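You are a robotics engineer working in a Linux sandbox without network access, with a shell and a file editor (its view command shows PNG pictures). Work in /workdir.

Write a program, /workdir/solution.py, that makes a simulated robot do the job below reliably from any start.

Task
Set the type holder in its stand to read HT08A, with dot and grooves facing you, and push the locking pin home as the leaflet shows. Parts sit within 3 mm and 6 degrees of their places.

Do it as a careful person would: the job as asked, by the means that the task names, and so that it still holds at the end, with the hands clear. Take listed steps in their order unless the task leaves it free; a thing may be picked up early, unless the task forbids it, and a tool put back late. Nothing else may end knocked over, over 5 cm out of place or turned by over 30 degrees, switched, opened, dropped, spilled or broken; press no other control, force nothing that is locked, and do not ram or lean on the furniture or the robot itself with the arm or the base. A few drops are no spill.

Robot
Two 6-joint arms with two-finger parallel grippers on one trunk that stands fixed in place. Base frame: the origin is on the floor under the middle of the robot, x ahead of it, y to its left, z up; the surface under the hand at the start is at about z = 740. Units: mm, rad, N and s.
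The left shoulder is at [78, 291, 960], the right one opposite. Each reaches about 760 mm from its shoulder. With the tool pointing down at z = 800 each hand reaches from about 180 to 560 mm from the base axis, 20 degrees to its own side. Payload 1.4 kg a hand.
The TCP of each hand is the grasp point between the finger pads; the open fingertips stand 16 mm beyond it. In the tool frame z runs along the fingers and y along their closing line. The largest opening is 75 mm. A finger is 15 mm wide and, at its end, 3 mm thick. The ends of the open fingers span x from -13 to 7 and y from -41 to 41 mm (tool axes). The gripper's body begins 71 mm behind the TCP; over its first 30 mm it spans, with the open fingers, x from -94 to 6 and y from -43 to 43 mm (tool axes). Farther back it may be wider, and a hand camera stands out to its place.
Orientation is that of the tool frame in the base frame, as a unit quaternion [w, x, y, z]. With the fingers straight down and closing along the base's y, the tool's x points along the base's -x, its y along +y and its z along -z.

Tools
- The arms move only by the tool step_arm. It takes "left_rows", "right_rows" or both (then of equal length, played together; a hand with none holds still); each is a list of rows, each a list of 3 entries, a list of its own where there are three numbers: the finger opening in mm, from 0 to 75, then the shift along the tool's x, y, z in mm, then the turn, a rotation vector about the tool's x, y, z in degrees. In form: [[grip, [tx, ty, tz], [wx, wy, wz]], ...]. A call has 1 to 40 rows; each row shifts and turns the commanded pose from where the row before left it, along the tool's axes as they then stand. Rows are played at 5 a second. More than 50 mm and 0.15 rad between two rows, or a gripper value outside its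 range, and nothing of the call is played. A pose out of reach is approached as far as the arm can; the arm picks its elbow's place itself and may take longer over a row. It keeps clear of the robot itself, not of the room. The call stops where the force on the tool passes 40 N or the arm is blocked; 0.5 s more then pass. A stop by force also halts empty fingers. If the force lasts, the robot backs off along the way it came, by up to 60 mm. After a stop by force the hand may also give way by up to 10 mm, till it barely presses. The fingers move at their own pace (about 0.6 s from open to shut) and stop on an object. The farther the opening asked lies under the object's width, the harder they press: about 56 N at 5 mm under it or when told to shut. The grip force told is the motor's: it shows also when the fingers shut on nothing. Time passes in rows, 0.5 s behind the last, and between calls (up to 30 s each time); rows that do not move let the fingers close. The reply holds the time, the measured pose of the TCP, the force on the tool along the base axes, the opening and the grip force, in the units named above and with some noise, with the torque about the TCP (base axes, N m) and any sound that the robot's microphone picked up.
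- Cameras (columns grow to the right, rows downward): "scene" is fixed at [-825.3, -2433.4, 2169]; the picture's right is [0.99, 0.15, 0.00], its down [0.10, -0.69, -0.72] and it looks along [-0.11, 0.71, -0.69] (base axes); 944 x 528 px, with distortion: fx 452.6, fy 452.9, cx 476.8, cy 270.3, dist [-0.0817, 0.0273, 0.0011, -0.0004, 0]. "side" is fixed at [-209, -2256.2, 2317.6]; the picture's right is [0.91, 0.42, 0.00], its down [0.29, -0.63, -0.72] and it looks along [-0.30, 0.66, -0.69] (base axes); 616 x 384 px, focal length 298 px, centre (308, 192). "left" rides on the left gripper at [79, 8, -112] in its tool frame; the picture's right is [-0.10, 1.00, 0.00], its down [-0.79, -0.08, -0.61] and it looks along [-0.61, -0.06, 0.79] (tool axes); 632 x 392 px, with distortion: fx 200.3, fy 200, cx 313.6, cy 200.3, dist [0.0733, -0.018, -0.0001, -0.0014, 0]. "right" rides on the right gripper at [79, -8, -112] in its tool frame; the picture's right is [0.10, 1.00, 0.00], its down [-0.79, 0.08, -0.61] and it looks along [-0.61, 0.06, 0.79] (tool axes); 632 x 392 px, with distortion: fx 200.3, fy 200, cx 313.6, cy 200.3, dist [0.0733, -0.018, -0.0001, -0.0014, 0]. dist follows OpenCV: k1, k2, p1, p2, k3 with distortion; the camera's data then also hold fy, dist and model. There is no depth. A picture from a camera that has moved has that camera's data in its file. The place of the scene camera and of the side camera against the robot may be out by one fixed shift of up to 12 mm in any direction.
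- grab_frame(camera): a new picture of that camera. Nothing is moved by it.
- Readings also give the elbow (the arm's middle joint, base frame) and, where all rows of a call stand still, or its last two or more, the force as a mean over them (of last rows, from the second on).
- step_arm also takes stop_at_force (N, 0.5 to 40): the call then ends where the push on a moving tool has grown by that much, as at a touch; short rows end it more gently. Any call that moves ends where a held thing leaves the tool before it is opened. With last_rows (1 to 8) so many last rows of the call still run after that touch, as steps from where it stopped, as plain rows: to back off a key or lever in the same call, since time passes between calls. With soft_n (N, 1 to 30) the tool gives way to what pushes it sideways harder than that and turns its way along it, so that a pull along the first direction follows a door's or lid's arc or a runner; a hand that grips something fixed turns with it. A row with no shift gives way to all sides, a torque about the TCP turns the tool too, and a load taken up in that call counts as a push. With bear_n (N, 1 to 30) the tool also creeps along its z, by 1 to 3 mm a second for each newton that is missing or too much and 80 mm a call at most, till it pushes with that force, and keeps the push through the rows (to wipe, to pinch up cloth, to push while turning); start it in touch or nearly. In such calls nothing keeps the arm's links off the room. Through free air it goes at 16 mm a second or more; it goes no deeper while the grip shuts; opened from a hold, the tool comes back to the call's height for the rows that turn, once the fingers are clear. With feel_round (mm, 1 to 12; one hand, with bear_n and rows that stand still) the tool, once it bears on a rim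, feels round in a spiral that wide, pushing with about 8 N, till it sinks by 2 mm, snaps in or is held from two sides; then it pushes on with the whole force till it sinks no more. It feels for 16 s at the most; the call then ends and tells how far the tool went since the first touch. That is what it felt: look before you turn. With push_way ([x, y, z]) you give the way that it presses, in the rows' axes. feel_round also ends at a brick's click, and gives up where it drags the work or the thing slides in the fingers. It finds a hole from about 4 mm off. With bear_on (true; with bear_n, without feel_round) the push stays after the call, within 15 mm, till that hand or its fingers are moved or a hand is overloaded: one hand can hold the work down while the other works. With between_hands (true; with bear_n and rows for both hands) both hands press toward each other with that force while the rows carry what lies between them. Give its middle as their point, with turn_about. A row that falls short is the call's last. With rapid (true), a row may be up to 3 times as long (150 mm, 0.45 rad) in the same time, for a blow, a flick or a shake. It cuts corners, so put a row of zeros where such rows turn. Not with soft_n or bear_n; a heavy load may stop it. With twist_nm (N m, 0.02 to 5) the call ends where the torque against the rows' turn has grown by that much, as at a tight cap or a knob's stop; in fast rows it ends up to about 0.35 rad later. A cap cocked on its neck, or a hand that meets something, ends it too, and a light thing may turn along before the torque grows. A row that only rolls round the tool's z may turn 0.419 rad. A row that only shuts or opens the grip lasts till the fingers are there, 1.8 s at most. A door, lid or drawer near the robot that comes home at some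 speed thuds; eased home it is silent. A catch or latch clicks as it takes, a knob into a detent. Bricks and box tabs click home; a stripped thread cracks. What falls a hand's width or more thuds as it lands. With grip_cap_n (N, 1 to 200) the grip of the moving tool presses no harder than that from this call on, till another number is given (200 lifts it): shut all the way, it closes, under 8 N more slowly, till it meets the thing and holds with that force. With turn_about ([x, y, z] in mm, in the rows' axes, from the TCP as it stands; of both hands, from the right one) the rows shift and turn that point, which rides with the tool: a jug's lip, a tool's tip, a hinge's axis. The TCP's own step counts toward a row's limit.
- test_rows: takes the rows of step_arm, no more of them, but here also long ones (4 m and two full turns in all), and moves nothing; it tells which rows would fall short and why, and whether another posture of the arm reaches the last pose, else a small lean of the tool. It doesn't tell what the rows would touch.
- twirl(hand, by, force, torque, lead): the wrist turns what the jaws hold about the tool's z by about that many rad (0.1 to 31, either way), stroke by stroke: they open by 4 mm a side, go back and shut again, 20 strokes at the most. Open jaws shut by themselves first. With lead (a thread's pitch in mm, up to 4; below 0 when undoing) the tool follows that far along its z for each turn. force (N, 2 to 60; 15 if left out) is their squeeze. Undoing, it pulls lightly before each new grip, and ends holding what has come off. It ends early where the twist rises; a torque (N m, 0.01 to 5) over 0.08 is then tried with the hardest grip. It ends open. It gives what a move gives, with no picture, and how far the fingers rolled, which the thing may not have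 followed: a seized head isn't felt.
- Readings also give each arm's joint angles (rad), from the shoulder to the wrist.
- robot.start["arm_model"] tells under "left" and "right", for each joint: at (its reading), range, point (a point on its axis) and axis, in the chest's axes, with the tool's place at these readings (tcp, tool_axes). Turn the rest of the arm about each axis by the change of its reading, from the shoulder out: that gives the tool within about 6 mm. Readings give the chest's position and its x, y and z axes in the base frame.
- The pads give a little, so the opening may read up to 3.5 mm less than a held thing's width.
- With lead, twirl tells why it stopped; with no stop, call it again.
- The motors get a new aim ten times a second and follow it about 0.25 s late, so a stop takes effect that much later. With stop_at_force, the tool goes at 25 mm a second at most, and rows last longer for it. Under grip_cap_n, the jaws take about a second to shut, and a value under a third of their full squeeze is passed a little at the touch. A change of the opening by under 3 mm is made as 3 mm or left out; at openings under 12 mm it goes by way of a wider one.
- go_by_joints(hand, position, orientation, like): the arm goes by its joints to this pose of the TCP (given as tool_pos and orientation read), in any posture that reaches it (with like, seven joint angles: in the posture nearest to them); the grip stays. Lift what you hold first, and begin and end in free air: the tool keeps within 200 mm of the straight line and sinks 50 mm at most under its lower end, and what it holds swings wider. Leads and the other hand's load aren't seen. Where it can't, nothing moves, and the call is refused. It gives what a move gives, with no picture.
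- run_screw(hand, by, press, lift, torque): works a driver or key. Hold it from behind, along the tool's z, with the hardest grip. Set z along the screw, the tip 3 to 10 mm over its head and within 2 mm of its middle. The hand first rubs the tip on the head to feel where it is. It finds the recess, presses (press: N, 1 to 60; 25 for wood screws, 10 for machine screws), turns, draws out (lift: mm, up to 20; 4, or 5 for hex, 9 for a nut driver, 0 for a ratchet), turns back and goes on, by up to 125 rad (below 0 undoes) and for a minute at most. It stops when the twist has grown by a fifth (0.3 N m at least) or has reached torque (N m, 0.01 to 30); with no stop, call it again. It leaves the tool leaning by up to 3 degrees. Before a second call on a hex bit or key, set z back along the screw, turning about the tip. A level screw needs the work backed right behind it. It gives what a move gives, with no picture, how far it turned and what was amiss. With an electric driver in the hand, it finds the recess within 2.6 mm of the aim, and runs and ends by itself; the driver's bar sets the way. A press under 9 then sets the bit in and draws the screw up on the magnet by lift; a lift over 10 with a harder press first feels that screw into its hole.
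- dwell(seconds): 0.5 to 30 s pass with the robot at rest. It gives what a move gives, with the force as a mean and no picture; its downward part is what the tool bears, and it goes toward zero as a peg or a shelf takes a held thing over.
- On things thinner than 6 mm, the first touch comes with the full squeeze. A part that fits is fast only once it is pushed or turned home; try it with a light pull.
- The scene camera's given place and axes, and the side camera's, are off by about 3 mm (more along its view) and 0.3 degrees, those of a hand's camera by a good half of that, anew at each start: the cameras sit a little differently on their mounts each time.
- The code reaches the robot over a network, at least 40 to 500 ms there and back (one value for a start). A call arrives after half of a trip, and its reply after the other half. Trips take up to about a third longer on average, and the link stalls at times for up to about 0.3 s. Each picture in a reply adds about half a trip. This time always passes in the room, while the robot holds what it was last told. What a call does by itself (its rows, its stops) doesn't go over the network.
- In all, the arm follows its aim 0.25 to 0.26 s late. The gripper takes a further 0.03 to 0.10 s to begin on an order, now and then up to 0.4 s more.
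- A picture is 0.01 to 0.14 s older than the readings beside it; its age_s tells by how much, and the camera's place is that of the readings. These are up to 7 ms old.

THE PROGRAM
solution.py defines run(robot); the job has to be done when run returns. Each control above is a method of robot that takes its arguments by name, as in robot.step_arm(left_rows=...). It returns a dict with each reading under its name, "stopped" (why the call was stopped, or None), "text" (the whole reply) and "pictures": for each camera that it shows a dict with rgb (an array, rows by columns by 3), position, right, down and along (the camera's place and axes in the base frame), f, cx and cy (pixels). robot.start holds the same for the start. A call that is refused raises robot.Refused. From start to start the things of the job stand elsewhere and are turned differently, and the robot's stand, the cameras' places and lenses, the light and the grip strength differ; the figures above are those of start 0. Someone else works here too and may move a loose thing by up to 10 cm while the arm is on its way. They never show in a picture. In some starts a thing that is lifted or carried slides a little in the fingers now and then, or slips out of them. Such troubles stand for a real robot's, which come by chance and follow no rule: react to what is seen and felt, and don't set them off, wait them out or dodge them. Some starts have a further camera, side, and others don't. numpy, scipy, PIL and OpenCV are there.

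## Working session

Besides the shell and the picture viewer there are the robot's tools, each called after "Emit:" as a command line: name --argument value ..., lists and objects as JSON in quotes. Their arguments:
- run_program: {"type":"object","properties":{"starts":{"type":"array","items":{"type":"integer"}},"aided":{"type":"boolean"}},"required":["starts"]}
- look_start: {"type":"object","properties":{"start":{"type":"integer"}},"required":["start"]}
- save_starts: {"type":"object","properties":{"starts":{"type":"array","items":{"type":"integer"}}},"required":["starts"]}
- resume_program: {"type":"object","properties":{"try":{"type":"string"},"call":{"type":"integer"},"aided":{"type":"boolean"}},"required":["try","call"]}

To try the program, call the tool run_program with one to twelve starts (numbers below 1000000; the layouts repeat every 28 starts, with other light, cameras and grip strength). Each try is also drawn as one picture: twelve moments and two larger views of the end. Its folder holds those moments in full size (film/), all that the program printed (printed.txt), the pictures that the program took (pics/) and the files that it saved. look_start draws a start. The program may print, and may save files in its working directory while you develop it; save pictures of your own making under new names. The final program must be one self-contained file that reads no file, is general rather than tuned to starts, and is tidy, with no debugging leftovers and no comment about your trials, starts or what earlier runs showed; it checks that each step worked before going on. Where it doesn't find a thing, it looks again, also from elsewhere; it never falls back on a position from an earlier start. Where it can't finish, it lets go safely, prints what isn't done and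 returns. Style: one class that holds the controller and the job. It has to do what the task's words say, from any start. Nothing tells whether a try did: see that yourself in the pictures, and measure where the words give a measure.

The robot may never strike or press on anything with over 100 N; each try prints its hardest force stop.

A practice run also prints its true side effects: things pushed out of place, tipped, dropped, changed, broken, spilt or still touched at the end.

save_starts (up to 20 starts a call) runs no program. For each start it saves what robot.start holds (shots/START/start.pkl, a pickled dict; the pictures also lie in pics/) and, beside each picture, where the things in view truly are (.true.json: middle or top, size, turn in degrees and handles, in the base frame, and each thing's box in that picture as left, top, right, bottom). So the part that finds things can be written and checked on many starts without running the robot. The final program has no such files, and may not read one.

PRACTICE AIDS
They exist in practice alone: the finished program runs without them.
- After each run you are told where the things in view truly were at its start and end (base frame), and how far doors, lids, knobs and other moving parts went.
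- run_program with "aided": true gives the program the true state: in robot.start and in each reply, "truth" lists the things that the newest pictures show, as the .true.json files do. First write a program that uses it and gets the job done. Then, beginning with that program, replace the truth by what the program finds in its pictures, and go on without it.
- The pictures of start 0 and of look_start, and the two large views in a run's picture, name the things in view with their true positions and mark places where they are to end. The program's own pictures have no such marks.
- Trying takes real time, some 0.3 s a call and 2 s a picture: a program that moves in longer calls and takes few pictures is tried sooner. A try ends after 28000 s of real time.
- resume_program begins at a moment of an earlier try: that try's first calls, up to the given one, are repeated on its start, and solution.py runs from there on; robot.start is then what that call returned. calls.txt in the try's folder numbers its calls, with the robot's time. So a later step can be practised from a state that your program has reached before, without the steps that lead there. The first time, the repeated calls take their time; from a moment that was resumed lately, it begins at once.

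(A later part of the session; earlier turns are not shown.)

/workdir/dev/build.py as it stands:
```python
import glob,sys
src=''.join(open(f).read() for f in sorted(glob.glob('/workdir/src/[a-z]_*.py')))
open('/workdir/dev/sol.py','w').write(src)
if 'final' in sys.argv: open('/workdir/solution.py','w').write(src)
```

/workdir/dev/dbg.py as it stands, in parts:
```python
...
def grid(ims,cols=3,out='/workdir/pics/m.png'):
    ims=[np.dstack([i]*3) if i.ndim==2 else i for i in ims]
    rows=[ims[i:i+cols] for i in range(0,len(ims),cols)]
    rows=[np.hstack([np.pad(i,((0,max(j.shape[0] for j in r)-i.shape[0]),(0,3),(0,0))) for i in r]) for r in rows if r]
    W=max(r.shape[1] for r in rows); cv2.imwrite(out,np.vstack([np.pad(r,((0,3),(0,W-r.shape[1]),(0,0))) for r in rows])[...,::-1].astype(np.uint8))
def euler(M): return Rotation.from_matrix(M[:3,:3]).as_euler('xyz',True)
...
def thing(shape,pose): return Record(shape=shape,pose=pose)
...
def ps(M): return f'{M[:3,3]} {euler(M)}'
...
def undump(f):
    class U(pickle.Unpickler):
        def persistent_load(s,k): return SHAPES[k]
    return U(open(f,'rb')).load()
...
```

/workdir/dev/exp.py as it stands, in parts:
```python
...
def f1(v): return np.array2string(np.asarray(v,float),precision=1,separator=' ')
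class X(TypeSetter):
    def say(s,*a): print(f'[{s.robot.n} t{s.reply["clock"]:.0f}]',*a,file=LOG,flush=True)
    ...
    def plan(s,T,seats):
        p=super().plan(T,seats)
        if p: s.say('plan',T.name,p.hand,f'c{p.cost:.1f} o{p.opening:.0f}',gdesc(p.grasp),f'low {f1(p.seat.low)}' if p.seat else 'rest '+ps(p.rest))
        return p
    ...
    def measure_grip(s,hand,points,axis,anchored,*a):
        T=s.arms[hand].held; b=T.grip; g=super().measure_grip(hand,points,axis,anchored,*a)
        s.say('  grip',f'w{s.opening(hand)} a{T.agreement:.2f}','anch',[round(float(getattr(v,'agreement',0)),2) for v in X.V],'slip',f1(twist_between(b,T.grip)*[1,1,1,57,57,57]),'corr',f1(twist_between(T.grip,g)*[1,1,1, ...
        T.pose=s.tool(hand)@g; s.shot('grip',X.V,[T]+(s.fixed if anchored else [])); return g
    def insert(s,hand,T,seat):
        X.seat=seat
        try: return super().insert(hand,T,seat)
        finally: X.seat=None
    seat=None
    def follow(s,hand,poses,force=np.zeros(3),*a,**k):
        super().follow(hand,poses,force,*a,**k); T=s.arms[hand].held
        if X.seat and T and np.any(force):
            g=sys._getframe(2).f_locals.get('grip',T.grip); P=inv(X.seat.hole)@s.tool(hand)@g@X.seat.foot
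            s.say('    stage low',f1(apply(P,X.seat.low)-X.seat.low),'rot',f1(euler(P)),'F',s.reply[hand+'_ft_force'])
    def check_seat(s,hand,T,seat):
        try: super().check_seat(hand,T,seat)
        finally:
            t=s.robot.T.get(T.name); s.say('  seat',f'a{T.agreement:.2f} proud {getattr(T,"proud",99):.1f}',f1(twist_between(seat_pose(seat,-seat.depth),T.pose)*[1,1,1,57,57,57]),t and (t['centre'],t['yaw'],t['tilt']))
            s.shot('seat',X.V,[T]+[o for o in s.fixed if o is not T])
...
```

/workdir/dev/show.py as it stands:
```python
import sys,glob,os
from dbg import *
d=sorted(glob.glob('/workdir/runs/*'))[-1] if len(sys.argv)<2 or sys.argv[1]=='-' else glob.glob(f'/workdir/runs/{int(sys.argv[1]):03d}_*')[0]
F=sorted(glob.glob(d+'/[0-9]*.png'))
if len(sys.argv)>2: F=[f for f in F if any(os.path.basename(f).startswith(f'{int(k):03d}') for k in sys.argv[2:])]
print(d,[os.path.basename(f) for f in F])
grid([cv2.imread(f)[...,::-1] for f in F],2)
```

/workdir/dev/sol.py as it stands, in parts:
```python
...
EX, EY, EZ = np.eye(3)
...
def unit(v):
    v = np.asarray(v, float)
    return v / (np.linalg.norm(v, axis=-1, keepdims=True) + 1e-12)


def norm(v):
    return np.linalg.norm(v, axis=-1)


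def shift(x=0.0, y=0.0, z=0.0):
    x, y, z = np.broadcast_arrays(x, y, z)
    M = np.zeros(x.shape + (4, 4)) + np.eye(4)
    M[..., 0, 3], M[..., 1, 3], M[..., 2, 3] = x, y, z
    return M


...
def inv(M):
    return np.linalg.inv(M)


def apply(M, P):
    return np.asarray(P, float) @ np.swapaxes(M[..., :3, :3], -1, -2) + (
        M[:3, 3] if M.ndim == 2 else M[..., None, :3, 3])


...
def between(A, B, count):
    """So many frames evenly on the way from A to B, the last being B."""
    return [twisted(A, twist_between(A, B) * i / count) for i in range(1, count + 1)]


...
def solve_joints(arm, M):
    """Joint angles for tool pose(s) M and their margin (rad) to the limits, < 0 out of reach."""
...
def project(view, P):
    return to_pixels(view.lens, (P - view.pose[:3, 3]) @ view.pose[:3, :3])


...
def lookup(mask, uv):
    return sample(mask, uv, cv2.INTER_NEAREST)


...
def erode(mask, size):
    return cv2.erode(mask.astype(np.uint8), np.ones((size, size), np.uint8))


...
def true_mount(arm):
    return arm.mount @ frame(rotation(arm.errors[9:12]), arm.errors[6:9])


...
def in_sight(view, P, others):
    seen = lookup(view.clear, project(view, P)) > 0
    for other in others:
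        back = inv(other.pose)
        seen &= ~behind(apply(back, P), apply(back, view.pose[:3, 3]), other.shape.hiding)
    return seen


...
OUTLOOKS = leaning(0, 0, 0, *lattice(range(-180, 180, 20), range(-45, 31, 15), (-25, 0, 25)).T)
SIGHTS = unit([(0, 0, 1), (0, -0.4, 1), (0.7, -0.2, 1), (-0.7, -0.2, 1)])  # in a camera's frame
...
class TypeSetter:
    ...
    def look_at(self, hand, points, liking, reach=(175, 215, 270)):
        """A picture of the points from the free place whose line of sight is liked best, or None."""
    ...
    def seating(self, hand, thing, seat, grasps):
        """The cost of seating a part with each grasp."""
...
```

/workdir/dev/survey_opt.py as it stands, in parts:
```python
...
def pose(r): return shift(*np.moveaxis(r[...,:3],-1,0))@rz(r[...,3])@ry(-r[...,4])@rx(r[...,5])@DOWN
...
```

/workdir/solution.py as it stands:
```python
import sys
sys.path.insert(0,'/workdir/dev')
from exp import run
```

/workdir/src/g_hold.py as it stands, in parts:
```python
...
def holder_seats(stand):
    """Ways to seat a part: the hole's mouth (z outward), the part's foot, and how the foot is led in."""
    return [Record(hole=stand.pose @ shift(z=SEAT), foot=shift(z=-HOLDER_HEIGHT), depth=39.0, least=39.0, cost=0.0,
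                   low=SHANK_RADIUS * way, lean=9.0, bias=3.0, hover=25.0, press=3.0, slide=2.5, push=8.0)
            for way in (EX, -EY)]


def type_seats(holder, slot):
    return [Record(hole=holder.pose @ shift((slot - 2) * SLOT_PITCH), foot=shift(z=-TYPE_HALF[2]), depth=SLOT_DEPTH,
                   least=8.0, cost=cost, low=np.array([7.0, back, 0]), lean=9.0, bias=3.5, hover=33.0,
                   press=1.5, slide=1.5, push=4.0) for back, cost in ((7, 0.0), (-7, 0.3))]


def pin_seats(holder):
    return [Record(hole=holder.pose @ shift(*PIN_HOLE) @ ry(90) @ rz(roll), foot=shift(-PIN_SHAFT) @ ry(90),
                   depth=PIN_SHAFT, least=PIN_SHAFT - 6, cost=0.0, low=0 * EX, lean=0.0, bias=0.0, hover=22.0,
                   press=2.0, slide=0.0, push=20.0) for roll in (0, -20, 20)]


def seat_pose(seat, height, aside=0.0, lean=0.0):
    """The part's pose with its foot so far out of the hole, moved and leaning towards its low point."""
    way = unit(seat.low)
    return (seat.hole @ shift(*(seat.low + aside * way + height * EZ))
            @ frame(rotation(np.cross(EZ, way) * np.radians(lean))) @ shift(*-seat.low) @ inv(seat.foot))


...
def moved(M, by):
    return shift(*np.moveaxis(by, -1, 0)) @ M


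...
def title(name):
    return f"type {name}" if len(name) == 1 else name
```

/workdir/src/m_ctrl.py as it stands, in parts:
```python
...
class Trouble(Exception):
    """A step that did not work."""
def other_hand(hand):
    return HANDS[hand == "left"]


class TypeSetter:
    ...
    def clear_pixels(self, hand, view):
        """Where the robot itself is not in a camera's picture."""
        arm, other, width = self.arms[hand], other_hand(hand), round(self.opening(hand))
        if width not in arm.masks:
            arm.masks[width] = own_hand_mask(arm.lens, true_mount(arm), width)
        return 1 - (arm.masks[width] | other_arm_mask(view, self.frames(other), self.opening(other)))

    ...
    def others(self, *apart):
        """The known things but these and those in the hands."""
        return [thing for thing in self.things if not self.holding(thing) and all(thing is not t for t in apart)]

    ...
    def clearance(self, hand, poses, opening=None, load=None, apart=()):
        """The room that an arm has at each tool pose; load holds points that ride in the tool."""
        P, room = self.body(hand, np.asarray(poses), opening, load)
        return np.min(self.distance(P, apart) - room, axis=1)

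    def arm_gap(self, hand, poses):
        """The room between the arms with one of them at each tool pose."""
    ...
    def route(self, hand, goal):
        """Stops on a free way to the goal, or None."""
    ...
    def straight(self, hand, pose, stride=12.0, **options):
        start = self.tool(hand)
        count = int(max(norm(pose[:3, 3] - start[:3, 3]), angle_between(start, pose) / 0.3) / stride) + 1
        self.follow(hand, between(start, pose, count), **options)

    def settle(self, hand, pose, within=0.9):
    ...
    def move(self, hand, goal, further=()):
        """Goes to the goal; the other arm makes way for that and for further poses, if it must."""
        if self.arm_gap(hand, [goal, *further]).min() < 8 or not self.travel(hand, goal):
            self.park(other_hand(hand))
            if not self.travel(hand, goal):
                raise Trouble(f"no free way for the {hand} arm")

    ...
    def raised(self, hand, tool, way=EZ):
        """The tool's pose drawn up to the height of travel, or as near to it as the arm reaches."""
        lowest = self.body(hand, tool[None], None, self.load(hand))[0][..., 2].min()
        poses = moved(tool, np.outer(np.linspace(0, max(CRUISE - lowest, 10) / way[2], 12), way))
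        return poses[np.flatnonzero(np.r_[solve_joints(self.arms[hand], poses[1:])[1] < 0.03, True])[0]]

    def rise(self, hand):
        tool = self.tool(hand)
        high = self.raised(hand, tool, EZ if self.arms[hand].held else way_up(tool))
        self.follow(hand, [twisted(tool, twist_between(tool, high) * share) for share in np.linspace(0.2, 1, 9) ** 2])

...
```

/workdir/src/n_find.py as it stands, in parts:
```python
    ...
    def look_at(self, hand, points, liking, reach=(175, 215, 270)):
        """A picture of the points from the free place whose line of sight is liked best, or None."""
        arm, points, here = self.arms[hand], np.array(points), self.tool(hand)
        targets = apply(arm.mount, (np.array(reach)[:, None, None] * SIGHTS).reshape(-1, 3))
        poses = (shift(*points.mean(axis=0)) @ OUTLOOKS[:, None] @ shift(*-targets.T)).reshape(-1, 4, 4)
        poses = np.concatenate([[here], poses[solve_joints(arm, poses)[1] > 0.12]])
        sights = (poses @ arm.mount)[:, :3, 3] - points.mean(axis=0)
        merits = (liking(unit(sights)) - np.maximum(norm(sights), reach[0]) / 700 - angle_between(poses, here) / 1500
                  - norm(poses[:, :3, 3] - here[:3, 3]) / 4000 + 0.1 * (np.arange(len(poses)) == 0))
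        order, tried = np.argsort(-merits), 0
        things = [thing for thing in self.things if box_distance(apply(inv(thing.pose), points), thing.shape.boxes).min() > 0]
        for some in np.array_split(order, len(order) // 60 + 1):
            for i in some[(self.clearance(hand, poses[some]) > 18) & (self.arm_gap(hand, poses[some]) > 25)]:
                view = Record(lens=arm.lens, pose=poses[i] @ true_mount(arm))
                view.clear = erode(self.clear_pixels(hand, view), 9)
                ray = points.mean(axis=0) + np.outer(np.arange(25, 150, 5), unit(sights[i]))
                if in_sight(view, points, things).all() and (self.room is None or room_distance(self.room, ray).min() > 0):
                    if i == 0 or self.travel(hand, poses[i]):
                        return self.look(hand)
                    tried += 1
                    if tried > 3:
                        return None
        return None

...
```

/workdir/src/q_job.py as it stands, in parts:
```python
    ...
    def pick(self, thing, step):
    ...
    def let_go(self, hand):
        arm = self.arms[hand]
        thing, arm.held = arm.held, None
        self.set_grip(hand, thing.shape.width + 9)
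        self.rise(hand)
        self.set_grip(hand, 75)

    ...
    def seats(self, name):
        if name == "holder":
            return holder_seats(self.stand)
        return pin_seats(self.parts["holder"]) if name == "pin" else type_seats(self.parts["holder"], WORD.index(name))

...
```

Emit:
resume_program --try "020_start11" --call 75 --aided true

```text
start 11: the program ran to its end; ended at 210 s after 30 calls; force stops 0; side effects: type h is still touched; picture: runs/023_start11/film.png
truly, at the start (base frame, mm): type holder middle [246.0, 131.0, 773.0], turned -101.0 degrees; figure eight type middle [392.0, 35.0, 761.0], turned 123.0 degrees; letter a type middle [576.0, 87.0, 761.0], turned 143.0 degrees; letter h type middle [309.0, 288.0, 761.0], turned 126.0 degrees; figure zero type middle [441.0, 230.0, 761.0], turned -141.0 degrees; letter t type middle [549.0, 4.0, 761.0], turned -138.0 degrees; locking pin middle [281.0, -115.0, 745.0], turned -4.0 degrees; pin rest middle [350.0, -45.0, 752.0], turned -90.0 degrees; letter v type middle [317.0, 219.0, 767.0], turned -90.0 degrees; letter x type middle [317.0, 127.0, 767.0], turned -90.0 degrees; letter m type middle [363.0, 173.0, 767.0], turned -90.0 degrees; medium collet middle [315.0, -215.0, 760.0], turned -90.0 degrees; type block middle [340.0, 150.0, 748.0], turned -90.0 degrees; chuck body middle [405.0, -218.0, 779.0], turned -90.0 degrees; small collet middle [315.0, -280.0, 760.0], turned -90.0 degrees; chuck body middle [475.0, -218.0, 779.0], turned -90.0 degrees
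truly, at the end (base frame, mm): type holder middle [470.0, 100.0, 784.0], turned -90.0 degrees; figure eight type middle [392.0, 35.0, 761.0], turned 123.0 degrees; letter a type middle [576.0, 87.0, 761.0], turned 143.0 degrees; letter h type middle [473.0, 134.0, 873.0], turned -90.0 degrees; figure zero type middle [441.0, 230.0, 761.0], turned -141.0 degrees; letter t type middle [549.0, 4.0, 761.0], turned -138.0 degrees; locking pin middle [281.0, -115.0, 745.0], turned -4.0 degrees; letter x type middle [317.0, 127.0, 767.0], turned -90.0 degrees; type block middle [340.0, 150.0, 748.0], turned -90.0 degrees; pin rest middle [350.0, -45.0, 752.0], turned -90.0 degrees; letter m type middle [363.0, 173.0, 767.0], turned -90.0 degrees; letter v type middle [317.0, 219.0, 767.0], turned -90.0 degrees; holder block middle [500.0, 250.0, 759.0], turned -90.0 degrees; leaflet middle [733.0, 212.0, 873.0], turned -81.0 degrees; chuck body middle [405.0, -218.0, 779.0], turned -90.0 degrees; medium collet middle [315.0, -215.0, 760.0], turned -90.0 degrees
```

```bash
cd /workdir; ./L; cd dev; python3 show.py
```

```text
runs/023_start11
resume 160.7 /workdir/dev/ck/run/11_160.7.pkl
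[75 t161] == CK advance H
[75 t161] plan H left c3.7 o30 [ 3. -0.  6.] x[ 1. -0.  0.] z[ 0. -0. -1.] low [7. 7. 0.]
[77 t165]   place a0.69 n90 [ 0.2  1.3 -0.1 -0.2 -0.1 -0.4]
[79 t167]   place a0.70 n90 [-0.1 -0.5 -0.1 -0.1 -0.   0.1]
[92 t190]   grip w13.3 a0.71 anch [0.64, 0.65] slip [-0.  -0.6  0.8 -0.6 -1.6 -0. ] corr [-1.  -0.2 -1.8  0.4  0.1  0. ]
[96 t194]   grip w13.3 a0.66 anch [0.63, 0.64] slip [-0.1 -0.2  0.3  0.   0.6 -0. ] corr [ 0.9  0.4 -3.2  0.6  0.   0.3]
[101 t200]     stage low [-1.7 -2.4 -0.7] rot [-6.7  6.3 -0.5] F [2.3, 0.5, 9.8]
[102 t203]     stage low [ 0.  -1.8 -0.9] rot [-7.2  6.2 -0.3] F [-3.1, 1.9, 6.2]
[103 t205]     stage low [ 1.  -3.4 -1. ] rot [-0.3 -0.4  0.1] F [2.5, 0.8, 10.5]
[104 t208]     stage low [ 1.6 -6.5 -6.1] rot [-0.5 -0.9  0. ] F [-0.8, 4.7, 27.8]
Traceback (most recent call last):
  File "/workdir/dev/exp.py", line 65, in run
    try: exec(open('/workdir/dev/todo.py').read(),{**globals(),'j':j})
  File "<string>", line 4, in <module>
  File "/workdir/dev/exp.py", line 18, in advance
    s.say('== CK advance',name); return super().advance(name)
  File "/workdir/dev/sol.py", line 1981, in advance
    return self.carry(thing, self.seats(name))
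  File "/workdir/dev/sol.py", line 1941, in carry
    self.insert(step.hand, thing, step.seat)
  File "/workdir/dev/exp.py", line 45, in insert
    try: return super().insert(hand,T,seat)
  File "/workdir/dev/sol.py", line 1903, in insert
    raise Trouble(f"the {title(thing.name)} didn't go in")
sol.Trouble: the type H didn't go in
[105 t210] end 21
/workdir/runs/023_start11 ['092_grip.png', '096_grip.png']
```

View /workdir/pics/m.png

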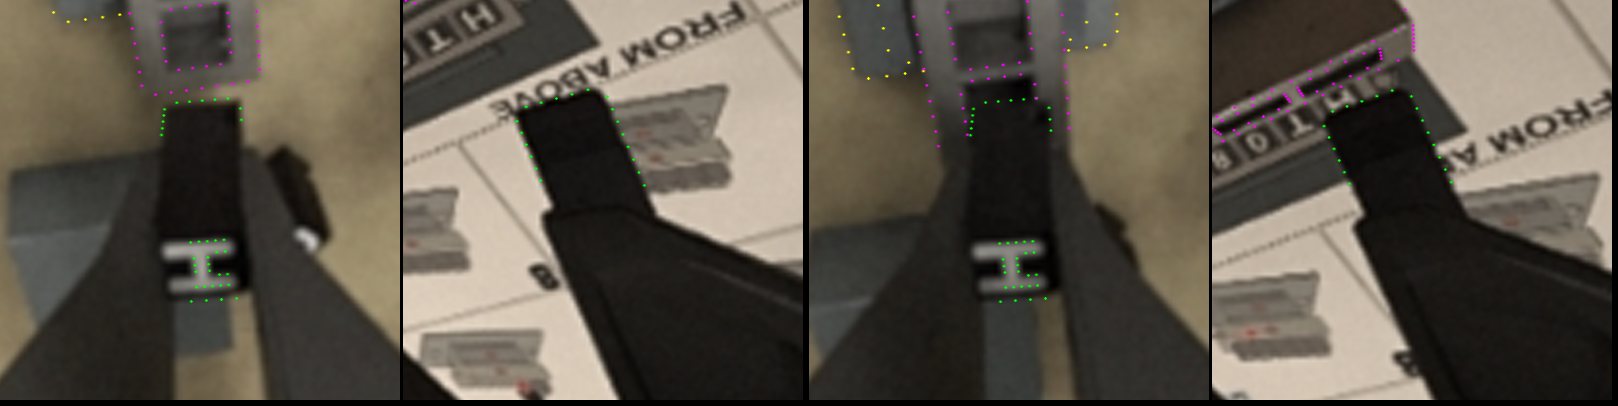

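```bash
cd /workdir; python3 - <<'E'
p='src/q_job.py'; s=open(p).read()
a=s.index("    def insert"); b=s.index("    def check_seat")
s=s[:a]+'''    def lead_in(self, hand, thing, seat, grip):
        """Leans the part into the hole's mouth, slides it to the far wall, sets it upright and lowers it.

        Gives whether it went in."""
        down, across = -seat.press * seat.hole[:3, 2], seat.slide * seat.hole[:3, :3] @ unit(seat.low)
        way = unit(seat.low)

        def tool(at, lean=0.0):
            return moved(seat_pose(seat, 0, 0, lean), seat.hole[:3, :3] @ at) @ inv(grip)

        def stage(A, B, count, first, last):
            self.follow(hand, between(A, B, count), np.linspace(first, last, count), apply(grip @ seat.foot, seat.low))
            return apply(inv(seat.hole) @ self.tool(hand) @ grip @ seat.foot, seat.low) - seat.low

        above = tool(3 * EZ - seat.bias * way, seat.lean)
        self.straight(hand, above, 2)
        self.settle(hand, above, 0.7)
        at = stage(above, tool(-seat.dip * EZ - seat.bias * way, seat.lean), 4, 0 * down, down)
        at = stage(tool(at, seat.lean), tool((at[2] - 1) * EZ, seat.lean), 6, down, down + across)
        at = stage(tool(at, seat.lean), tool(at - 2 * EZ), 8, down + across, down + across / 2)
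        at = stage(tool(at), tool(at - 6 * EZ), 4, down + across / 2, down)
        if at[2] > -6 or norm(at[:2]) > 3.5:
            return False
        depths = np.linspace(seat.least, seat.depth, 9)
        room = self.clearance(hand, [tool(-depth * EZ) for depth in depths], apart=[thing])
        depth = depths[np.flatnonzero(np.r_[room[1:] < 1.5, True])[0]]
        at = stage(tool(at), tool(np.r_[at[:2], -depth]), int(depth / 4) + 2, down, down)
        if depth == seat.depth:
            stage(tool(at), tool(np.r_[at[:2], -depth - 1]), 4, down, down * seat.push / seat.press)
        return True

    def insert(self, hand, thing, seat):
        axis, mouth, grip = seat.hole[:3, 2], seat.hole[:3, 3], thing.grip

        def tool(height, aside=0.0, lean=seat.lean):
            return seat_pose(seat, height, aside, lean) @ inv(grip)

        self.move(hand, self.raised(hand, tool(seat.hover, 2)), [tool(0), tool(-seat.least, 0, 0)])
        for height, aside in ((seat.hover, 2), (6, -seat.bias / 2)):
            self.straight(hand, tool(height, aside), 8)
            grip = self.measure_grip(hand, [mouth + 2 * axis, apply(thing.pose @ seat.foot, -EZ)], axis, True,
                                     height == seat.hover)
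            if not self.seating(hand, thing, seat, inv(grip)[None])[0] < np.inf:
                return self.rise(hand)
        if not self.lead_in(hand, thing, seat, grip):
            self.straight(hand, tool(seat.hover), 6)
            raise Trouble(f"the {title(thing.name)} didn't go in")
        self.follow(hand, [self.tool(hand)], -thing.shape.weight * EZ)
        self.let_go(hand)
        self.check_seat(hand, thing, seat)

'''+s[b:]
open(p,'w').write(s)
p='src/g_hold.py'; s=open(p).read()
s=s.replace("lean=9.0, bias=3.0, hover","lean=9.0, dip=2.0, bias=3.0, hover").replace("lean=9.0, bias=3.5, hover","lean=14.0, dip=2.0, bias=3.5, hover").replace("press=1.5, slide=1.5","press=1.5, slide=4.0").replace("lean=0.0, bias=0.0","lean=0.0, dip=2.0, bias=0.0")
open(p,'w').write(s)
p='dev/exp.py'; s=open(p).read()
s=s.replace("""s.say('    stage low',f1(apply(P,X.seat.low)-X.seat.low),'rot',f1(euler(P)),'F',s.reply[hand+'_ft_force'])""","""X.stages.append(f1(apply(P,X.seat.low)-X.seat.low)+f'{np.array(s.reply[hand+"_ft_force"])@X.seat.hole[:3,2]:.0f}')
    def lead_in(s,hand,T,seat,grip):
        X.stages=[]; X.seat=seat; ok=None
        try: ok=super().lead_in(hand,T,seat,grip); return ok
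        finally: s.say('  lead',ok,' '.join(X.stages).replace('  ',' ').replace('[ ','[')); X.seat=None""")
s=s.replace("""    def insert(s,hand,T,seat):
        X.seat=seat
        try: return super().insert(hand,T,seat)
        finally: X.seat=None
""","")
open(p,'w').write(s)
E
cd dev; python3 build.py; cat > todo.py <<'E'
T=j.parts['H']; seats=j.seats('H'); st=j.plan(T,seats); j.pick(T,st); hand=st.hand; seat=st.seat
axis,mouth,grip=seat.hole[:3,2],seat.hole[:3,3],T.grip
j.move(hand,j.raised(hand,seat_pose(seat,seat.hover,2,seat.lean)@inv(grip)))
for lean,slide in ((14,4),(9,4),(14,2.5),(20,3)):
  seat.lean,seat.slide=lean,slide; print('lean',lean,'slide',slide)
  for h,aside in ((seat.hover,2),(6,-1.7)):
    j.straight(hand,seat_pose(seat,h,aside,lean)@inv(grip),8); grip=j.measure_grip(hand,[mouth+2*axis,apply(T.pose@seat.foot,-EZ)],axis,True,h==seat.hover)
  for e in ((0,0,0),(1.5,1.5,0),(-1.5,-1.5,1),(1.5,-1.5,-1),(-1.5,1.5,0)):
    P=seat_pose(seat,0,0,0); g=grip@shift(*e)
    j.lead_in(hand,T,seat,g)
    j.follow(hand,[j.tool(hand)]); j.straight(hand,shift(z=26)@j.tool(hand),6); j.straight(hand,seat_pose(seat,12,0,lean)@inv(grip),6)
E
```

```text
(no output)
```

Emit:
resume_program --try "020_start11" --call 75

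```text
start 11: the program ran to its end; ended at 665 s after 307 calls; force stops 0; side effects: type h is still touched; picture: runs/024_start11/film.png
truly, at the start (base frame, mm): type holder middle [246.0, 131.0, 773.0], turned -101.0 degrees; figure eight type middle [392.0, 35.0, 761.0], turned 123.0 degrees; letter a type middle [576.0, 87.0, 761.0], turned 143.0 degrees; letter h type middle [309.0, 288.0, 761.0], turned 126.0 degrees; figure zero type middle [441.0, 230.0, 761.0], turned -141.0 degrees; letter t type middle [549.0, 4.0, 761.0], turned -138.0 degrees; locking pin middle [281.0, -115.0, 745.0], turned -4.0 degrees; pin rest middle [350.0, -45.0, 752.0], turned -90.0 degrees; letter v type middle [317.0, 219.0, 767.0], turned -90.0 degrees; letter x type middle [317.0, 127.0, 767.0], turned -90.0 degrees; letter m type middle [363.0, 173.0, 767.0], turned -90.0 degrees; medium collet middle [315.0, -215.0, 760.0], turned -90.0 degrees; type block middle [340.0, 150.0, 748.0], turned -90.0 degrees; chuck body middle [405.0, -218.0, 779.0], turned -90.0 degrees; small collet middle [315.0, -280.0, 760.0], turned -90.0 degrees; chuck body middle [475.0, -218.0, 779.0], turned -90.0 degrees
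truly, at the end (base frame, mm): type holder middle [470.0, 100.0, 784.0], turned -89.0 degrees; figure eight type middle [392.0, 35.0, 761.0], turned 123.0 degrees; letter a type middle [576.0, 87.0, 761.0], turned 143.0 degrees; letter h type middle [464.0, 130.0, 852.0], turned -88.0 degrees; figure zero type middle [441.0, 230.0, 761.0], turned -141.0 degrees; letter t type middle [549.0, 4.0, 761.0], turned -138.0 degrees; locking pin middle [281.0, -115.0, 745.0], turned -4.0 degrees; letter m type middle [363.0, 173.0, 767.0], turned -90.0 degrees; holder block middle [500.0, 250.0, 759.0], turned -90.0 degrees; type block middle [340.0, 150.0, 748.0], turned -90.0 degrees; letter x type middle [317.0, 127.0, 767.0], turned -90.0 degrees; large collet middle [315.0, -345.0, 760.0], turned -90.0 degrees; letter v type middle [317.0, 219.0, 767.0], turned -90.0 degrees; knurled nut middle [320.0, -425.0, 752.0], turned -90.0 degrees; small collet middle [315.0, -280.0, 760.0], turned -90.0 degrees; pin rest middle [350.0, -45.0, 752.0], turned -90.0 degrees
```

```bash
cd /workdir; ./L
```

```text
runs/024_start11
resume 160.7 /workdir/dev/ck/run/11_160.7.pkl
[75 t161] plan H left c4.2 o30 [ 3. -0. 11.] x[ 1.  -0.   0.2] z[ 0.2 -0.  -1. ] low [ 7. -7.  0.]
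[77 t165]   place a0.75 n90 [-0.6  1.5 -0.1 -0.3  0.1 -0.3]
[79 t166]   place a0.71 n90 [-0.2 -0.5 -0.1 -0.2 -0.1 -0.3]
lean 14 slide 4
[91 t186]   ONE VIEW
[91 t186]   grip w13.3 a0.65 anch [0.63] slip [-1.2 -0.6 -1.7 -0.6 -1.7 -0. ] corr [-0.8  0.2 -1.7  0.5  0.   0.3]
[93 t188]   ONE VIEW
[93 t188]   grip w13.3 a0.56 anch [0.65] slip [-0.1 -0.1 -0.1 -0.1 -0.3  0. ] corr [ 0.4  0.2 -1.1  0.1  0.1  0.2]
[103 t206]   lead True [-2.  0.8 -4.8]-0 [1.7 -1.2 -8. ]2 [0.8 -1.2 -11.4]0 [1.  -0.7 -18.9]0 [2.  -0.5 -19.4]6 [2.3 -0.8 -20.3]9
[118 t230]   lead True [-3.2 1.4 -1.6]3 [1.2 -0.9 -2.6]0 [1.8 0.2 -3.8]-1 [1.  0.9 -11.3]1 [1.8  0.5 -19.7]3 [3.  -0.7 -21.7]6
[131 t252]   lead False [-2.5 1.1 -0.8]4 [1.2 -1.2 -2.7]6 [2. -0.5 0.4]9 [2.3 -0.2 0. ]12
[141 t270]   lead False [-2.8 0.5 -2.8]3 [1.6 -3.1 -5.8]1 [2.2 -2.9 -7.5]-0 [3.2 -2.9 -13.1]5
[156 t294]   lead True [-2.8 0.9 -0.7]3 [1.4 -0.6 -1.4]2 [0.2 -0. -4.3]-0 [-0.3  0.3 -10.6]1 [0.3  0.2 -19.5]3 [0.9 -0.2 -20. ]9
lean 9 slide 4
[161 t302]   ONE VIEW
[161 t302]   grip w13.3 a0.67 anch [0.6] slip [ 0.4  0.  -0.3  0.   0.3  0. ] corr [ 0.7  0.7 -2.2 -0.1 -0.   0.5]
[163 t304]   ONE VIEW
[163 t304]   grip w13.3 a0.58 anch [0.58] slip [-0.  -0.1 -0.1  0.1 -0.2  0. ] corr [ 0.7  0.4 -2.   0.3  0.2  0.5]
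[175 t323]   lead True [-2.2 0.5 0. ]5 [1.5 -2.6 -1.8]1 [1.6 -1.8 -3.2]0 [1.9 -1.5 -10.2]5 [2.8 -1.5 -18.8]7 [3.  -2.1 -19.1]13
[186 t342]   lead False [-1.  1.6 -0.1]8 [3.9 -1.2 -1.5]-2 [3.8 -0.6 -3.4]-2 [3.9  0.1 -10.3]4
[200 t365]   lead True [-2.8 1.3 1.3]7 [1.4 -3.9 -1.8]0 [0.8 -3.3 -3.6]1 [0.8 -3. -11.7]1 [1.2 -3.2 -17.6]6
[213 t385]   lead False [-1.2 0. -1.4]10 [3.7 -4.1 -4. ]1 [3.7 -3.7 -6.7]-1 [4.6 -2.9 -11.9]7
[228 t410]   lead True [-3.8 2.3 0.2]7 [1.5 -0.3 -0.8]1 [1.9 -0.2 -4.6]0 [1.4  0. -10.9]4 [1.3 -0.2 -18.6]6 [1.6 -0.6 -18.9]10
lean 14 slide 2.5
[233 t416]   ONE VIEW
[233 t416]   grip w13.3 a0.65 anch [0.63] slip [ 0.2  0.1 -0.3 -0.  -0.2  0. ] corr [-1.3 -0.5 -2.5  0.5  0.3  0.5]
[235 t419]   ONE VIEW
[235 t419]   grip w13.3 a0.55 anch [0.63] slip [ 0.1 -0.  -0.1  0.1  0.1  0. ] corr [ 0.3  0.5 -1.7  0.3  0.3  0.5]
[247 t438]   lead True [-0.6 1.1 -0.8]4 [1.7 -1.8 -3.3]-2 [1.4 -1.3 -5.1]-1 [2.2 -1.4 -10. ]4 [2.7 -1.9 -18.5]7 [2.9 -2.3 -19. ]12
[262 t463]   lead True [-2.4 2.9 -0.9]10 [3. -0.7 -2.4]-1 [2.7 0.2 -3.9]-1 [2.2  0.6 -11.4]1 [2.  0.5 -18.5]5 [3.7 -0.4 -19. ]8
[275 t484]   lead False [-2.4 0.  0.3]5 [0.5 -2.2 -1.4]2 [2.2 -1.1 2.1]6 [2.7 -1.  1.7]15
[290 t509]   lead True [-2.7 0.6 -1.4]4 [1.6 -1.6 -2.9]3 [1.8 -2. -3.7]-0 [1.3 -2.5 -10.2]1 [1.6 -2.6 -18.9]2 [3.5 -3.3 -19.7]9
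[305 t534]   lead True [-2.  1.2 -3.7]0 [1.1 -0.2 -5.8]1 [-0.5 0.7 -9.2]-1 [-1.4  1.2 -15.9]0 [-0.1  0.4 -18. ]6 [-0.1 -0.9 -20.9]8
lean 20 slide 3
[310 t542]   ONE VIEW
[310 t542]   grip w13.3 a0.65 anch [0.63] slip [ 0.1  0.  -0.4  0.  -0.6  0.1] corr [-1.4 -0.9 -1.  -0.   0.4  0.5]
[312 t544]   ONE VIEW
[312 t544]   grip w13.3 a0.56 anch [0.59] slip [ 0.1 -0.  -0.1  0.1  0.3  0. ] corr [ 0.3  0.5 -0.9  0.5  0.5  0.8]
[324 t563]   lead True [-2.1 1.8 -1. ]1 [1.5 -0.9 -2.5]1 [1.3 -1. -5.4]-2 [0.5 -0.9 -12.2]1 [2.3 -1.2 -18.6]7 [2.7 -1.5 -19.3]7
[339 t589]   lead True [-1.4 2.6 -1.6]5 [2.  1.5 -3.1]1 [1.5 1.1 -4.9]-0 [1.3  0.7 -12.5]0 [2.  0.4 -18.7]5 [3.  -0.2 -19. ]11
[352 t610]   lead False [-2.5 0.7 -0.9]7 [1.1 -2.1 -2.7]2 [2.4 -1.2 1.8]8 [2.8 -0.9 1.5]11
[365 t634]   lead True [-1.6 1.9 -2.8]3 [1.2 0.2 -4.8]3 [1.7 -2. -6.2]1 [2.  -2.4 -14.7]-1 [2.3 -2.4 -19.8]4 [4.1 -3.4 -20. ]6
[379 t659]   lead True [-2.9 1.1 -0.8]1 [1.8 -0.1 -2.3]0 [0.6 -0.1 -5.7]-0 [0.1  1.1 -11.3]1 [0.  0.4 -18.5]4 [1.4 -0.4 -18.8]9
[382 t665] end 256
```

```bash
cd /workdir/dev; cat > tmp5.py <<'E'
from dbg import *
import exp
j,(hand,points,axis,anch)=undump(sys.argv[1])
h=other_hand(hand); arm=j.arms[h]; points=np.array(points); here=j.tool(h); reach=(175,215,270)
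print(ps(j.tool(hand)),ps(here),points)
targets = apply(arm.mount, (np.array(reach)[:, None, None] * SIGHTS).reshape(-1, 3))
poses = (shift(*points.mean(axis=0)) @ OUTLOOKS[:, None] @ shift(*-targets.T)).reshape(-1, 4, 4)
print(len(poses)); poses=poses[solve_joints(arm, poses)[1] > 0.12]; print(len(poses)); t=time.time()
c=j.clearance(h,poses); print(time.time()-t); g=j.arm_gap(h,poses); print(time.time()-t,(c>18).sum(),(g>25).sum(),((c>18)&(g>25)).sum(), g[c>18].max())
for k in np.argsort(-g*(c>18))[:10]:
    P=poses[k]; view = Record(lens=arm.lens, pose=P @ true_mount(arm)); view.clear = erode(j.clear_pixels(h, view), 9)
    print(ps(P),view.pose[:3,3]-points.mean(0),g[k].round(),in_sight(view,points,j.others()),lookup(view.clear,project(view,points)),project(view,points)[0],j.route(h,P) is not None)
E
python3 tmp5.py ../runs/024_start11/091_oneview.pkl
```

```text
[454.5  124.94 892.31] [-170.3     0.14  -91.1 ] [ 304.79 -373.15  950.5 ] [-179.34   -1.61 -177.98] [[465.48 133.34 819.03]
 [461.82 133.68 850.47]]
3888
445
0.07253026962280273
0.14801406860351562 371 50 39 69.49977916203063
[516.25 -35.14 847.42] [ 155.   15. -160.] [ -23.8  -253.37   85.57] 69.0 [ True  True] [1 1] [446.68 150.63] True
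[409.74 -34.66 848.23] [155. -45. 160.] [ -60.23 -222.79  137.21] 62.0 [ True  True] [1 1] [445.06 165.09] True
[310.43  45.98 849.85] [155. -15. 120.] [-224.96  -70.26  128.62] 61.0 [ True  True] [1 1] [445.07 157.05] True
[458.96 -42.96 849.13] [155.   0. 180.] [ -83.16 -229.95  110.87] 61.0 [ True  True] [1 1] [444.93 154.19] True
[369.09 -13.35 865.94] [-155.  -30.  -40.] [-107.37 -187.73  159.63] 60.0 [ True  True] [1 1] [181.16 158.85] True
[352.62  -3.68 849.55] [155. -30. 140.] [-160.51 -165.49  137.6 ] 57.0 [ True  True] [1 1] [444.52 161.24] True
[402.54 -32.04 849.85] [155. -15. 160.] [-127.17 -198.42  128.62] 56.0 [ True  True] [1 1] [444.26 157.8 ] True
[332.58  13.97 831.32] [-155.   30.  -60.] [-105.58 -242.77   46.54] 56.0 [ True  True] [1 1] [175.09 146.02] True
[355.47  -6.07 848.23] [155. -45. 140.] [-132.8  -188.75  137.21] 55.0 [ True  True] [1 1] [445.35 164.8 ] True
[513.43 -36.16 844.85] [ 155.   30. -160.] [ -41.12 -259.68   54.44] 54.0 [ True  True] [1 1] [449.6 147.6] True
```

```bash
cd /workdir; python3 - <<'E'
p='src/n_find.py'; s=open(p).read()
s=s.replace("things = [thing for thing in self.things if box_distance","things = [thing for thing in self.others() if box_distance")
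open(p,'w').write(s)
p='src/q_job.py'; s=open(p).read()
s=s.replace("tool((at[2] - 1) * EZ, seat.lean), 6,","tool((at[2] - 1) * EZ + way, seat.lean), 6,").replace("norm(at[:2]) > 3.5","norm(at[:2]) > 7")
open(p,'w').write(s)
E
cd dev; python3 build.py; cat > todo.py <<'E'
T=j.parts['H']; seats=j.seats('H'); st=j.plan(T,seats); j.pick(T,st); hand=st.hand; seat=st.seat
axis,mouth,grip=seat.hole[:3,2],seat.hole[:3,3],T.grip
j.move(hand,j.raised(hand,seat_pose(seat,seat.hover,2,seat.lean)@inv(grip)))
for seat,lean,slide,press in ((seats[1],14,6,1.5),(seats[0],14,6,1.5),(seats[0],14,4,0.3)):
  seat.lean,seat.slide,seat.press=lean,slide,press; print('lean',lean,'slide',slide,seat.low)
  for h,aside in ((seat.hover,2),(6,-1.7)):
    j.straight(hand,seat_pose(seat,h,aside,lean)@inv(grip),8); grip=j.measure_grip(hand,[mouth+2*axis,apply(T.pose@seat.foot,-EZ)],axis,True,h==seat.hover)
  for e in ((0,0,0),(1.5,1.5,1),(-1.5,-1.5,1),(1.5,-1.5,1),(-1.5,1.5,1),(0,0,-1.5)):
    P=seat_pose(seat,0,0,0); g=grip@shift(*e)
    j.lead_in(hand,T,seat,g)
    j.follow(hand,[j.tool(hand)]); j.straight(hand,shift(z=26)@j.tool(hand),6); j.straight(hand,seat_pose(seat,12,0,lean)@inv(grip),6)
E
```

```text
(no output)
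```

Emit:
resume_program --try "020_start11" --call 75

```text
start 11: the program ran to its end; ended at 615 s after 271 calls; force stops 0; side effects: type h is still touched; picture: runs/025_start11/film.png
truly, at the start (base frame, mm): type holder middle [246.0, 131.0, 773.0], turned -101.0 degrees; figure eight type middle [392.0, 35.0, 761.0], turned 123.0 degrees; letter a type middle [576.0, 87.0, 761.0], turned 143.0 degrees; letter h type middle [309.0, 288.0, 761.0], turned 126.0 degrees; figure zero type middle [441.0, 230.0, 761.0], turned -141.0 degrees; letter t type middle [549.0, 4.0, 761.0], turned -138.0 degrees; locking pin middle [281.0, -115.0, 745.0], turned -4.0 degrees; pin rest middle [350.0, -45.0, 752.0], turned -90.0 degrees; letter v type middle [317.0, 219.0, 767.0], turned -90.0 degrees; letter x type middle [317.0, 127.0, 767.0], turned -90.0 degrees; letter m type middle [363.0, 173.0, 767.0], turned -90.0 degrees; medium collet middle [315.0, -215.0, 760.0], turned -90.0 degrees; type block middle [340.0, 150.0, 748.0], turned -90.0 degrees; chuck body middle [405.0, -218.0, 779.0], turned -90.0 degrees; small collet middle [315.0, -280.0, 760.0], turned -90.0 degrees; chuck body middle [475.0, -218.0, 779.0], turned -90.0 degrees
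truly, at the end (base frame, mm): type holder middle [470.0, 99.0, 784.0], turned -91.0 degrees; figure eight type middle [392.0, 35.0, 761.0], turned 123.0 degrees; letter a type middle [576.0, 87.0, 761.0], turned 143.0 degrees; letter h type middle [474.0, 130.0, 852.0], turned -92.0 degrees; figure zero type middle [441.0, 230.0, 761.0], turned -141.0 degrees; letter t type middle [549.0, 4.0, 761.0], turned -138.0 degrees; locking pin middle [281.0, -115.0, 745.0], turned -4.0 degrees; letter x type middle [317.0, 127.0, 767.0], turned -90.0 degrees; type block middle [340.0, 150.0, 748.0], turned -90.0 degrees; letter m type middle [363.0, 173.0, 767.0], turned -90.0 degrees; pin rest middle [350.0, -45.0, 752.0], turned -90.0 degrees; holder block middle [500.0, 250.0, 759.0], turned -90.0 degrees; letter v type middle [317.0, 219.0, 767.0], turned -90.0 degrees; leaflet middle [733.0, 212.0, 873.0], turned -81.0 degrees; chuck body middle [405.0, -218.0, 779.0], turned -90.0 degrees; medium collet middle [315.0, -215.0, 760.0], turned -90.0 degrees
```

```bash
cd /workdir; ./L
```

```text
runs/025_start11
resume 160.7 /workdir/dev/ck/run/11_160.7.pkl
[75 t161] plan H left c4.2 o30 [ 3. -0. 11.] x[ 1.  -0.   0.2] z[ 0.2 -0.  -1. ] low [ 7. -7.  0.]
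[77 t165]   place a0.74 n90 [-0.6  1.5 -0.1 -0.2  0.  -0.6]
[79 t167]   place a0.70 n90 [-0.1 -0.3 -0.1 -0.2 -0.1 -0.3]
lean 14 slide 6 [ 7. -7.  0.]
[93 t191]   grip w12.9 a0.66 anch [0.63, 0.65] slip [-0.3 -0.6 -0.2 -0.6 -1.6 -0.5] corr [-0.7  0.4 -1.6  0.4  0.   0.3]
[96 t193]   grip w12.9 a0.61 anch [0.64, 0.65] slip [ 0.2 -0.  -0.3 -0.2  0.  -0.2] corr [ 0.3  0.5 -1.1  0.3  0.1  0.3]
[104 t209]   lead True [-0.7 0.3 -2.8]1 [2.4 -2.4 -6.4]-0 [2. -2.4 -8. ]-0 [0.4 -0.9 -15.9]2 [0.9 -1.2 -19.3]4 [2.1 -1.2 -19.3]8
[119 t234]   lead True [-2.9 1. -1.7]5 [3.7 -1.5 -1.7]1 [4. -1. -3.3]-1 [2.7  0.4 -10. ]0 [2.7  0.2 -18.7]5 [3.6  0.2 -18.6]8
[128 t251]   lead False [-2.8 1.5 -0.9]9 [2.1 -1.8 -2.1]5 [3.6 -1.3 1.2]9 [5.2 -0.8 0.9]15
[138 t272]   lead True [-3.6 2.6 -1.2]10 [3.3 -3.7 -4.4]-0 [4. -3.8 -6.6]0 [3.2 -2. -15. ]-0 [3.9 -2.3 -18.4]8 [4.5 -2.8 -18.7]14
[153 t297]   lead True [-2.6 1.7 -1.3]1 [1.6 -1.3 -4.7]1 [0.8 -1. -5.8]-1 [-0.7  0.5 -12.3]0 [-1.3  0.7 -18.2]3 [-0.2  0.5 -18.7]7
[166 t320]   lead True [-2.7 0.5 -2.2]4 [2.2 -2.4 -4. ]-0 [2.5 -2.1 -4.9]-1 [1.1 -1. -11.9]0 [0.2 -0.8 -20.2]1 [0.4 -1.1 -20.8]6
lean 14 slide 6 [7. 7. 0.]
[172 t329]   grip w12.9 a0.66 anch [0.63, 0.63] slip [-0.6 -0.2  1.2  0.3  0.  -0.3] corr [ 0.1  0.2 -2.2  0.4  0.2  0.3]
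[175 t331]   grip w12.9 a0.57 anch [0.63, 0.63] slip [ 0.  -0.1 -0.1  0.2  0.2 -0.2] corr [ 0.6  0.2 -2.5  0.4  0.2  0.4]
[185 t346]   lead False [-2.3 -2.1 -2.1]0 [7.5 17.  0.5]-1 [11.7 22. -1.6]-1 [14. 24.7 -5.2]-0
[196 t366]   lead False [-2.7 -1.7 -0.4]1 [10.1 14.6 1. ]3 [15.1 22.5 -0.6]-2 [16.1 23.3 -5.8]-1
[211 t391]   lead True [-2.7 -4.1 -1.1]7 [1.4 0.8 -2. ]2 [1. -0.4 -8.5]-1 [-0.9 -0.8 -16. ]1 [1.  -1.6 -18.7]10 [1.6 -2.6 -20.6]11
[226 t416]   lead True [-2.1 -4.6 -0.8]2 [3.9 1.4 0.1]-0 [3.6 -0. -4.9]-1 [1.7 -0.5 -10.4]0 [2.4 -1.2 -18.2]5 [3.7 -1.4 -18.3]7
[241 t442]   lead True [-2.5 -3.6 -2.1]5 [2.5 3.8 -0.2]1 [1.  2.6 -5.6]-2 [-1.1  1.9 -13.3]2 [-0.8  1.9 -18. ]4 [0.8  1. -18.9]10
[256 t467]   lead True [-2.3 -2.8 -2.7]2 [2.4 2.3 -3.2]-1 [2.  1.6 -8.8]-2 [0.1  1. -15.5]2 [-0.3  0.8 -20.5]3 [1.8 -0. -20.8]7
lean 14 slide 4 [7. 7. 0.]
[262 t474]   grip w12.9 a0.62 anch [0.62, 0.64] slip [-0.1  0.1  0.5 -0.2 -0.2 -0.1] corr [-1.6  0.2 -2.5  0.8  0.2 -0.3]
[265 t476]   grip w12.9 a0.55 anch [0.6, 0.63] slip [ 0.1  0.  -0.4  0.1 -0.  -0.2] corr [-1.3  0.4 -2.6  0.7 -0.  -0.1]
[277 t496]   lead True [-2.8 -3.2 -1.8]5 [0.2 2. -1.9]1 [-0.3 1.1 -6.7]-1 [-1.9  1.5 -12.7]1 [-2.1  1.4 -19.2]3 [-0.3  0.3 -20.2]7
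[292 t521]   lead True [-2.3 -2.4 -1.2]7 [2.  3.6 -0.9]-0 [0.6 2.9 -5.7]-0 [-0.  2.8 -11.2]-0 [0.2  2.2 -18.8]4 [1.8  1.1 -19. ]10
[302 t541]   lead True [-2.9 -1.6 -1.9]1 [-0.4 -0.1 -2.7]1 [-2.3 -0.2 -7.6]-1 [-2.7 -0.3 -12.3]2 [-1.5 -1. -18.3]5 [-1.  -1.6 -19.1]10
[315 t563]   lead False [-2.2 -4.3 -0.8]4 [8.1 7.9 1.4]3 [12.5 8.5 1.2]0 [15. 11.2 1.7]7
[328 t584]   lead False [-2.9 -3.7 -1.5]4 [4.1 8.3 1.5]0 [9.7 11.7 1.2]2 [13.8 15.8 1.7]6
[343 t609]   lead True [-2.2 -3.7 -3. ]3 [0.6 1. -6. ]1 [-0.8  1. -11.5]-1 [-1.7  0.8 -17. ]0 [-2.  0.8 -20.5]2 [-0.4 -0.1 -21. ]7
[346 t615] end 278
```

```bash
cd /workdir/dev; cat > todo.py <<'E'
T=j.parts['H']; seats=j.seats('H'); st=j.plan(T,seats); j.pick(T,st); hand=st.hand; seat=st.seat
j.move(hand,seat_pose(seat,30,0,0)@inv(T.grip))
g0=j.arm_gap; j.arm_gap=lambda h,p: g0(h,p)+35
import sol
sol.SIGHTS=unit([(0.9,-0.2,1),(-0.9,-0.2,1),(1.2,0,1),(-1.2,0,1),(1,-0.7,1),(-1,-0.7,1)])
ims=[]
for pt,d in ((apply(T.pose,[0,0,-16]),[-1,0,0.1]),(apply(T.pose,[0,0,-16]),[0,-1,0.1]),(apply(j.parts['holder'].pose,[34,0,1]),[0,-1,1]),(apply(j.parts['holder'].pose,[48,-8,-10]),[0,-1,0.3])):
    v=j.look_at('right',[pt],lambda s:2*s@unit(d),(70,90,110,130,150))
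    if v:
        c=project(v,pt[None])[0]; print(v.pose[:3,3]-pt); h=30000/200/norm(v.pose[:3,3]-pt)*40
        s=250/h; ims.append(cv2.warpAffine((255*(v.rgb/255.)**0.6).astype(np.uint8),np.array([[s,0,s*(h-c[0])],[0,s,s*(h-c[1])]]),(500,500),flags=cv2.INTER_CUBIC))
grid(ims,2,'001_close.png')
E
```

```text
(no output)
```

Emit:
resume_program --try "020_start11" --call 75

```text
start 11: the program ran to its end; ended at 186 s after 12 calls; force stops 0; side effects: type h is still touched; picture: runs/026_start11/film.png
truly, at the start (base frame, mm): type holder middle [246.0, 131.0, 773.0], turned -101.0 degrees; figure eight type middle [392.0, 35.0, 761.0], turned 123.0 degrees; letter a type middle [576.0, 87.0, 761.0], turned 143.0 degrees; letter h type middle [309.0, 288.0, 761.0], turned 126.0 degrees; figure zero type middle [441.0, 230.0, 761.0], turned -141.0 degrees; letter t type middle [549.0, 4.0, 761.0], turned -138.0 degrees; locking pin middle [281.0, -115.0, 745.0], turned -4.0 degrees; pin rest middle [350.0, -45.0, 752.0], turned -90.0 degrees; letter v type middle [317.0, 219.0, 767.0], turned -90.0 degrees; letter x type middle [317.0, 127.0, 767.0], turned -90.0 degrees; letter m type middle [363.0, 173.0, 767.0], turned -90.0 degrees; medium collet middle [315.0, -215.0, 760.0], turned -90.0 degrees; type block middle [340.0, 150.0, 748.0], turned -90.0 degrees; chuck body middle [405.0, -218.0, 779.0], turned -90.0 degrees; small collet middle [315.0, -280.0, 760.0], turned -90.0 degrees; chuck body middle [475.0, -218.0, 779.0], turned -90.0 degrees
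truly, at the end (base frame, mm): type holder middle [470.0, 100.0, 784.0], turned -90.0 degrees; figure eight type middle [392.0, 35.0, 761.0], turned 123.0 degrees; letter a type middle [576.0, 87.0, 761.0], turned 143.0 degrees; letter h type middle [468.0, 135.0, 871.0], turned -90.0 degrees; letter t type middle [549.0, 4.0, 761.0], turned -138.0 degrees; locking pin middle [281.0, -115.0, 745.0], turned -4.0 degrees; pin rest middle [350.0, -45.0, 752.0], turned -90.0 degrees; letter m type middle [363.0, 173.0, 767.0], turned -90.0 degrees; holder block middle [500.0, 250.0, 759.0], turned -90.0 degrees; type block middle [340.0, 150.0, 748.0], turned -90.0 degrees; chuck body middle [405.0, -218.0, 779.0], turned -90.0 degrees; chuck body middle [475.0, -218.0, 779.0], turned -90.0 degrees; chuck block middle [475.0, -218.0, 755.0], turned -90.0 degrees; medium collet middle [315.0, -215.0, 760.0], turned -90.0 degrees; chuck body middle [545.0, -218.0, 779.0], turned -90.0 degrees; leaflet middle [733.0, 212.0, 873.0], turned -81.0 degrees
```

```bash
cd /workdir; ./L; cd dev; python3 show.py
```

```text
runs/026_start11
resume 160.7 /workdir/dev/ck/run/11_160.7.pkl
[75 t161] plan H left c4.2 o30 [ 3. -0. 11.] x[ 1.  -0.   0.2] z[ 0.2 -0.  -1. ] low [ 7. -7.  0.]
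[77 t165]   place a0.71 n90 [-0.6  1.7 -0.1 -0.2 -0.1  0.1]
[79 t167]   place a0.70 n90 [-0.2 -0.6 -0.1 -0.2 -0.1 -1.1]
Traceback (most recent call last):
  File "/workdir/dev/exp.py", line 65, in run
    try: exec(open('/workdir/dev/todo.py').read(),{**globals(),'j':j})
  File "<string>", line 8, in <module>
  File "/workdir/dev/sol.py", line 1551, in look_at
    if i == 0 or self.travel(hand, poses[i]):
  File "/workdir/dev/sol.py", line 1502, in travel
    self.follow(hand, [pose for A, B in zip(way, way[1:]) if A is way[0] or not np.allclose(A, B)
  File "/workdir/dev/exp.py", line 45, in follow
    super().follow(hand,poses,force,*a,**k); T=s.arms[hand].held
  File "/workdir/dev/sol.py", line 1480, in follow
    self.play(hand, aims + aims[-1:] * hold)
  File "/workdir/dev/sol.py", line 1465, in play
    raise Trouble(f"the {hand} arm stopped short ({reply['stopped']})")
sol.Trouble: the right arm stopped short (None)
[87 t186] end 13
/workdir/runs/026_start11 []Traceback (most recent call last):
  File "/workdir/dev/show.py", line 7, in <module>
    grid([cv2.imread(f)[...,::-1] for f in F],2)
    ~~~~^^^^^^^^^^^^^^^^^^^^^^^^^^^^^^^^^^^^^^^^
  File "/workdir/dev/dbg.py", line 39, in grid
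    W=max(r.shape[1] for r in rows); cv2.imwrite(out,np.vstack([np.pad(r,((0,3),(0,W-r.shape[1]),(0,0))) for r in rows])[...,::-1].astype(np.uint8))
ValueError: max() iterable argument is empty
```

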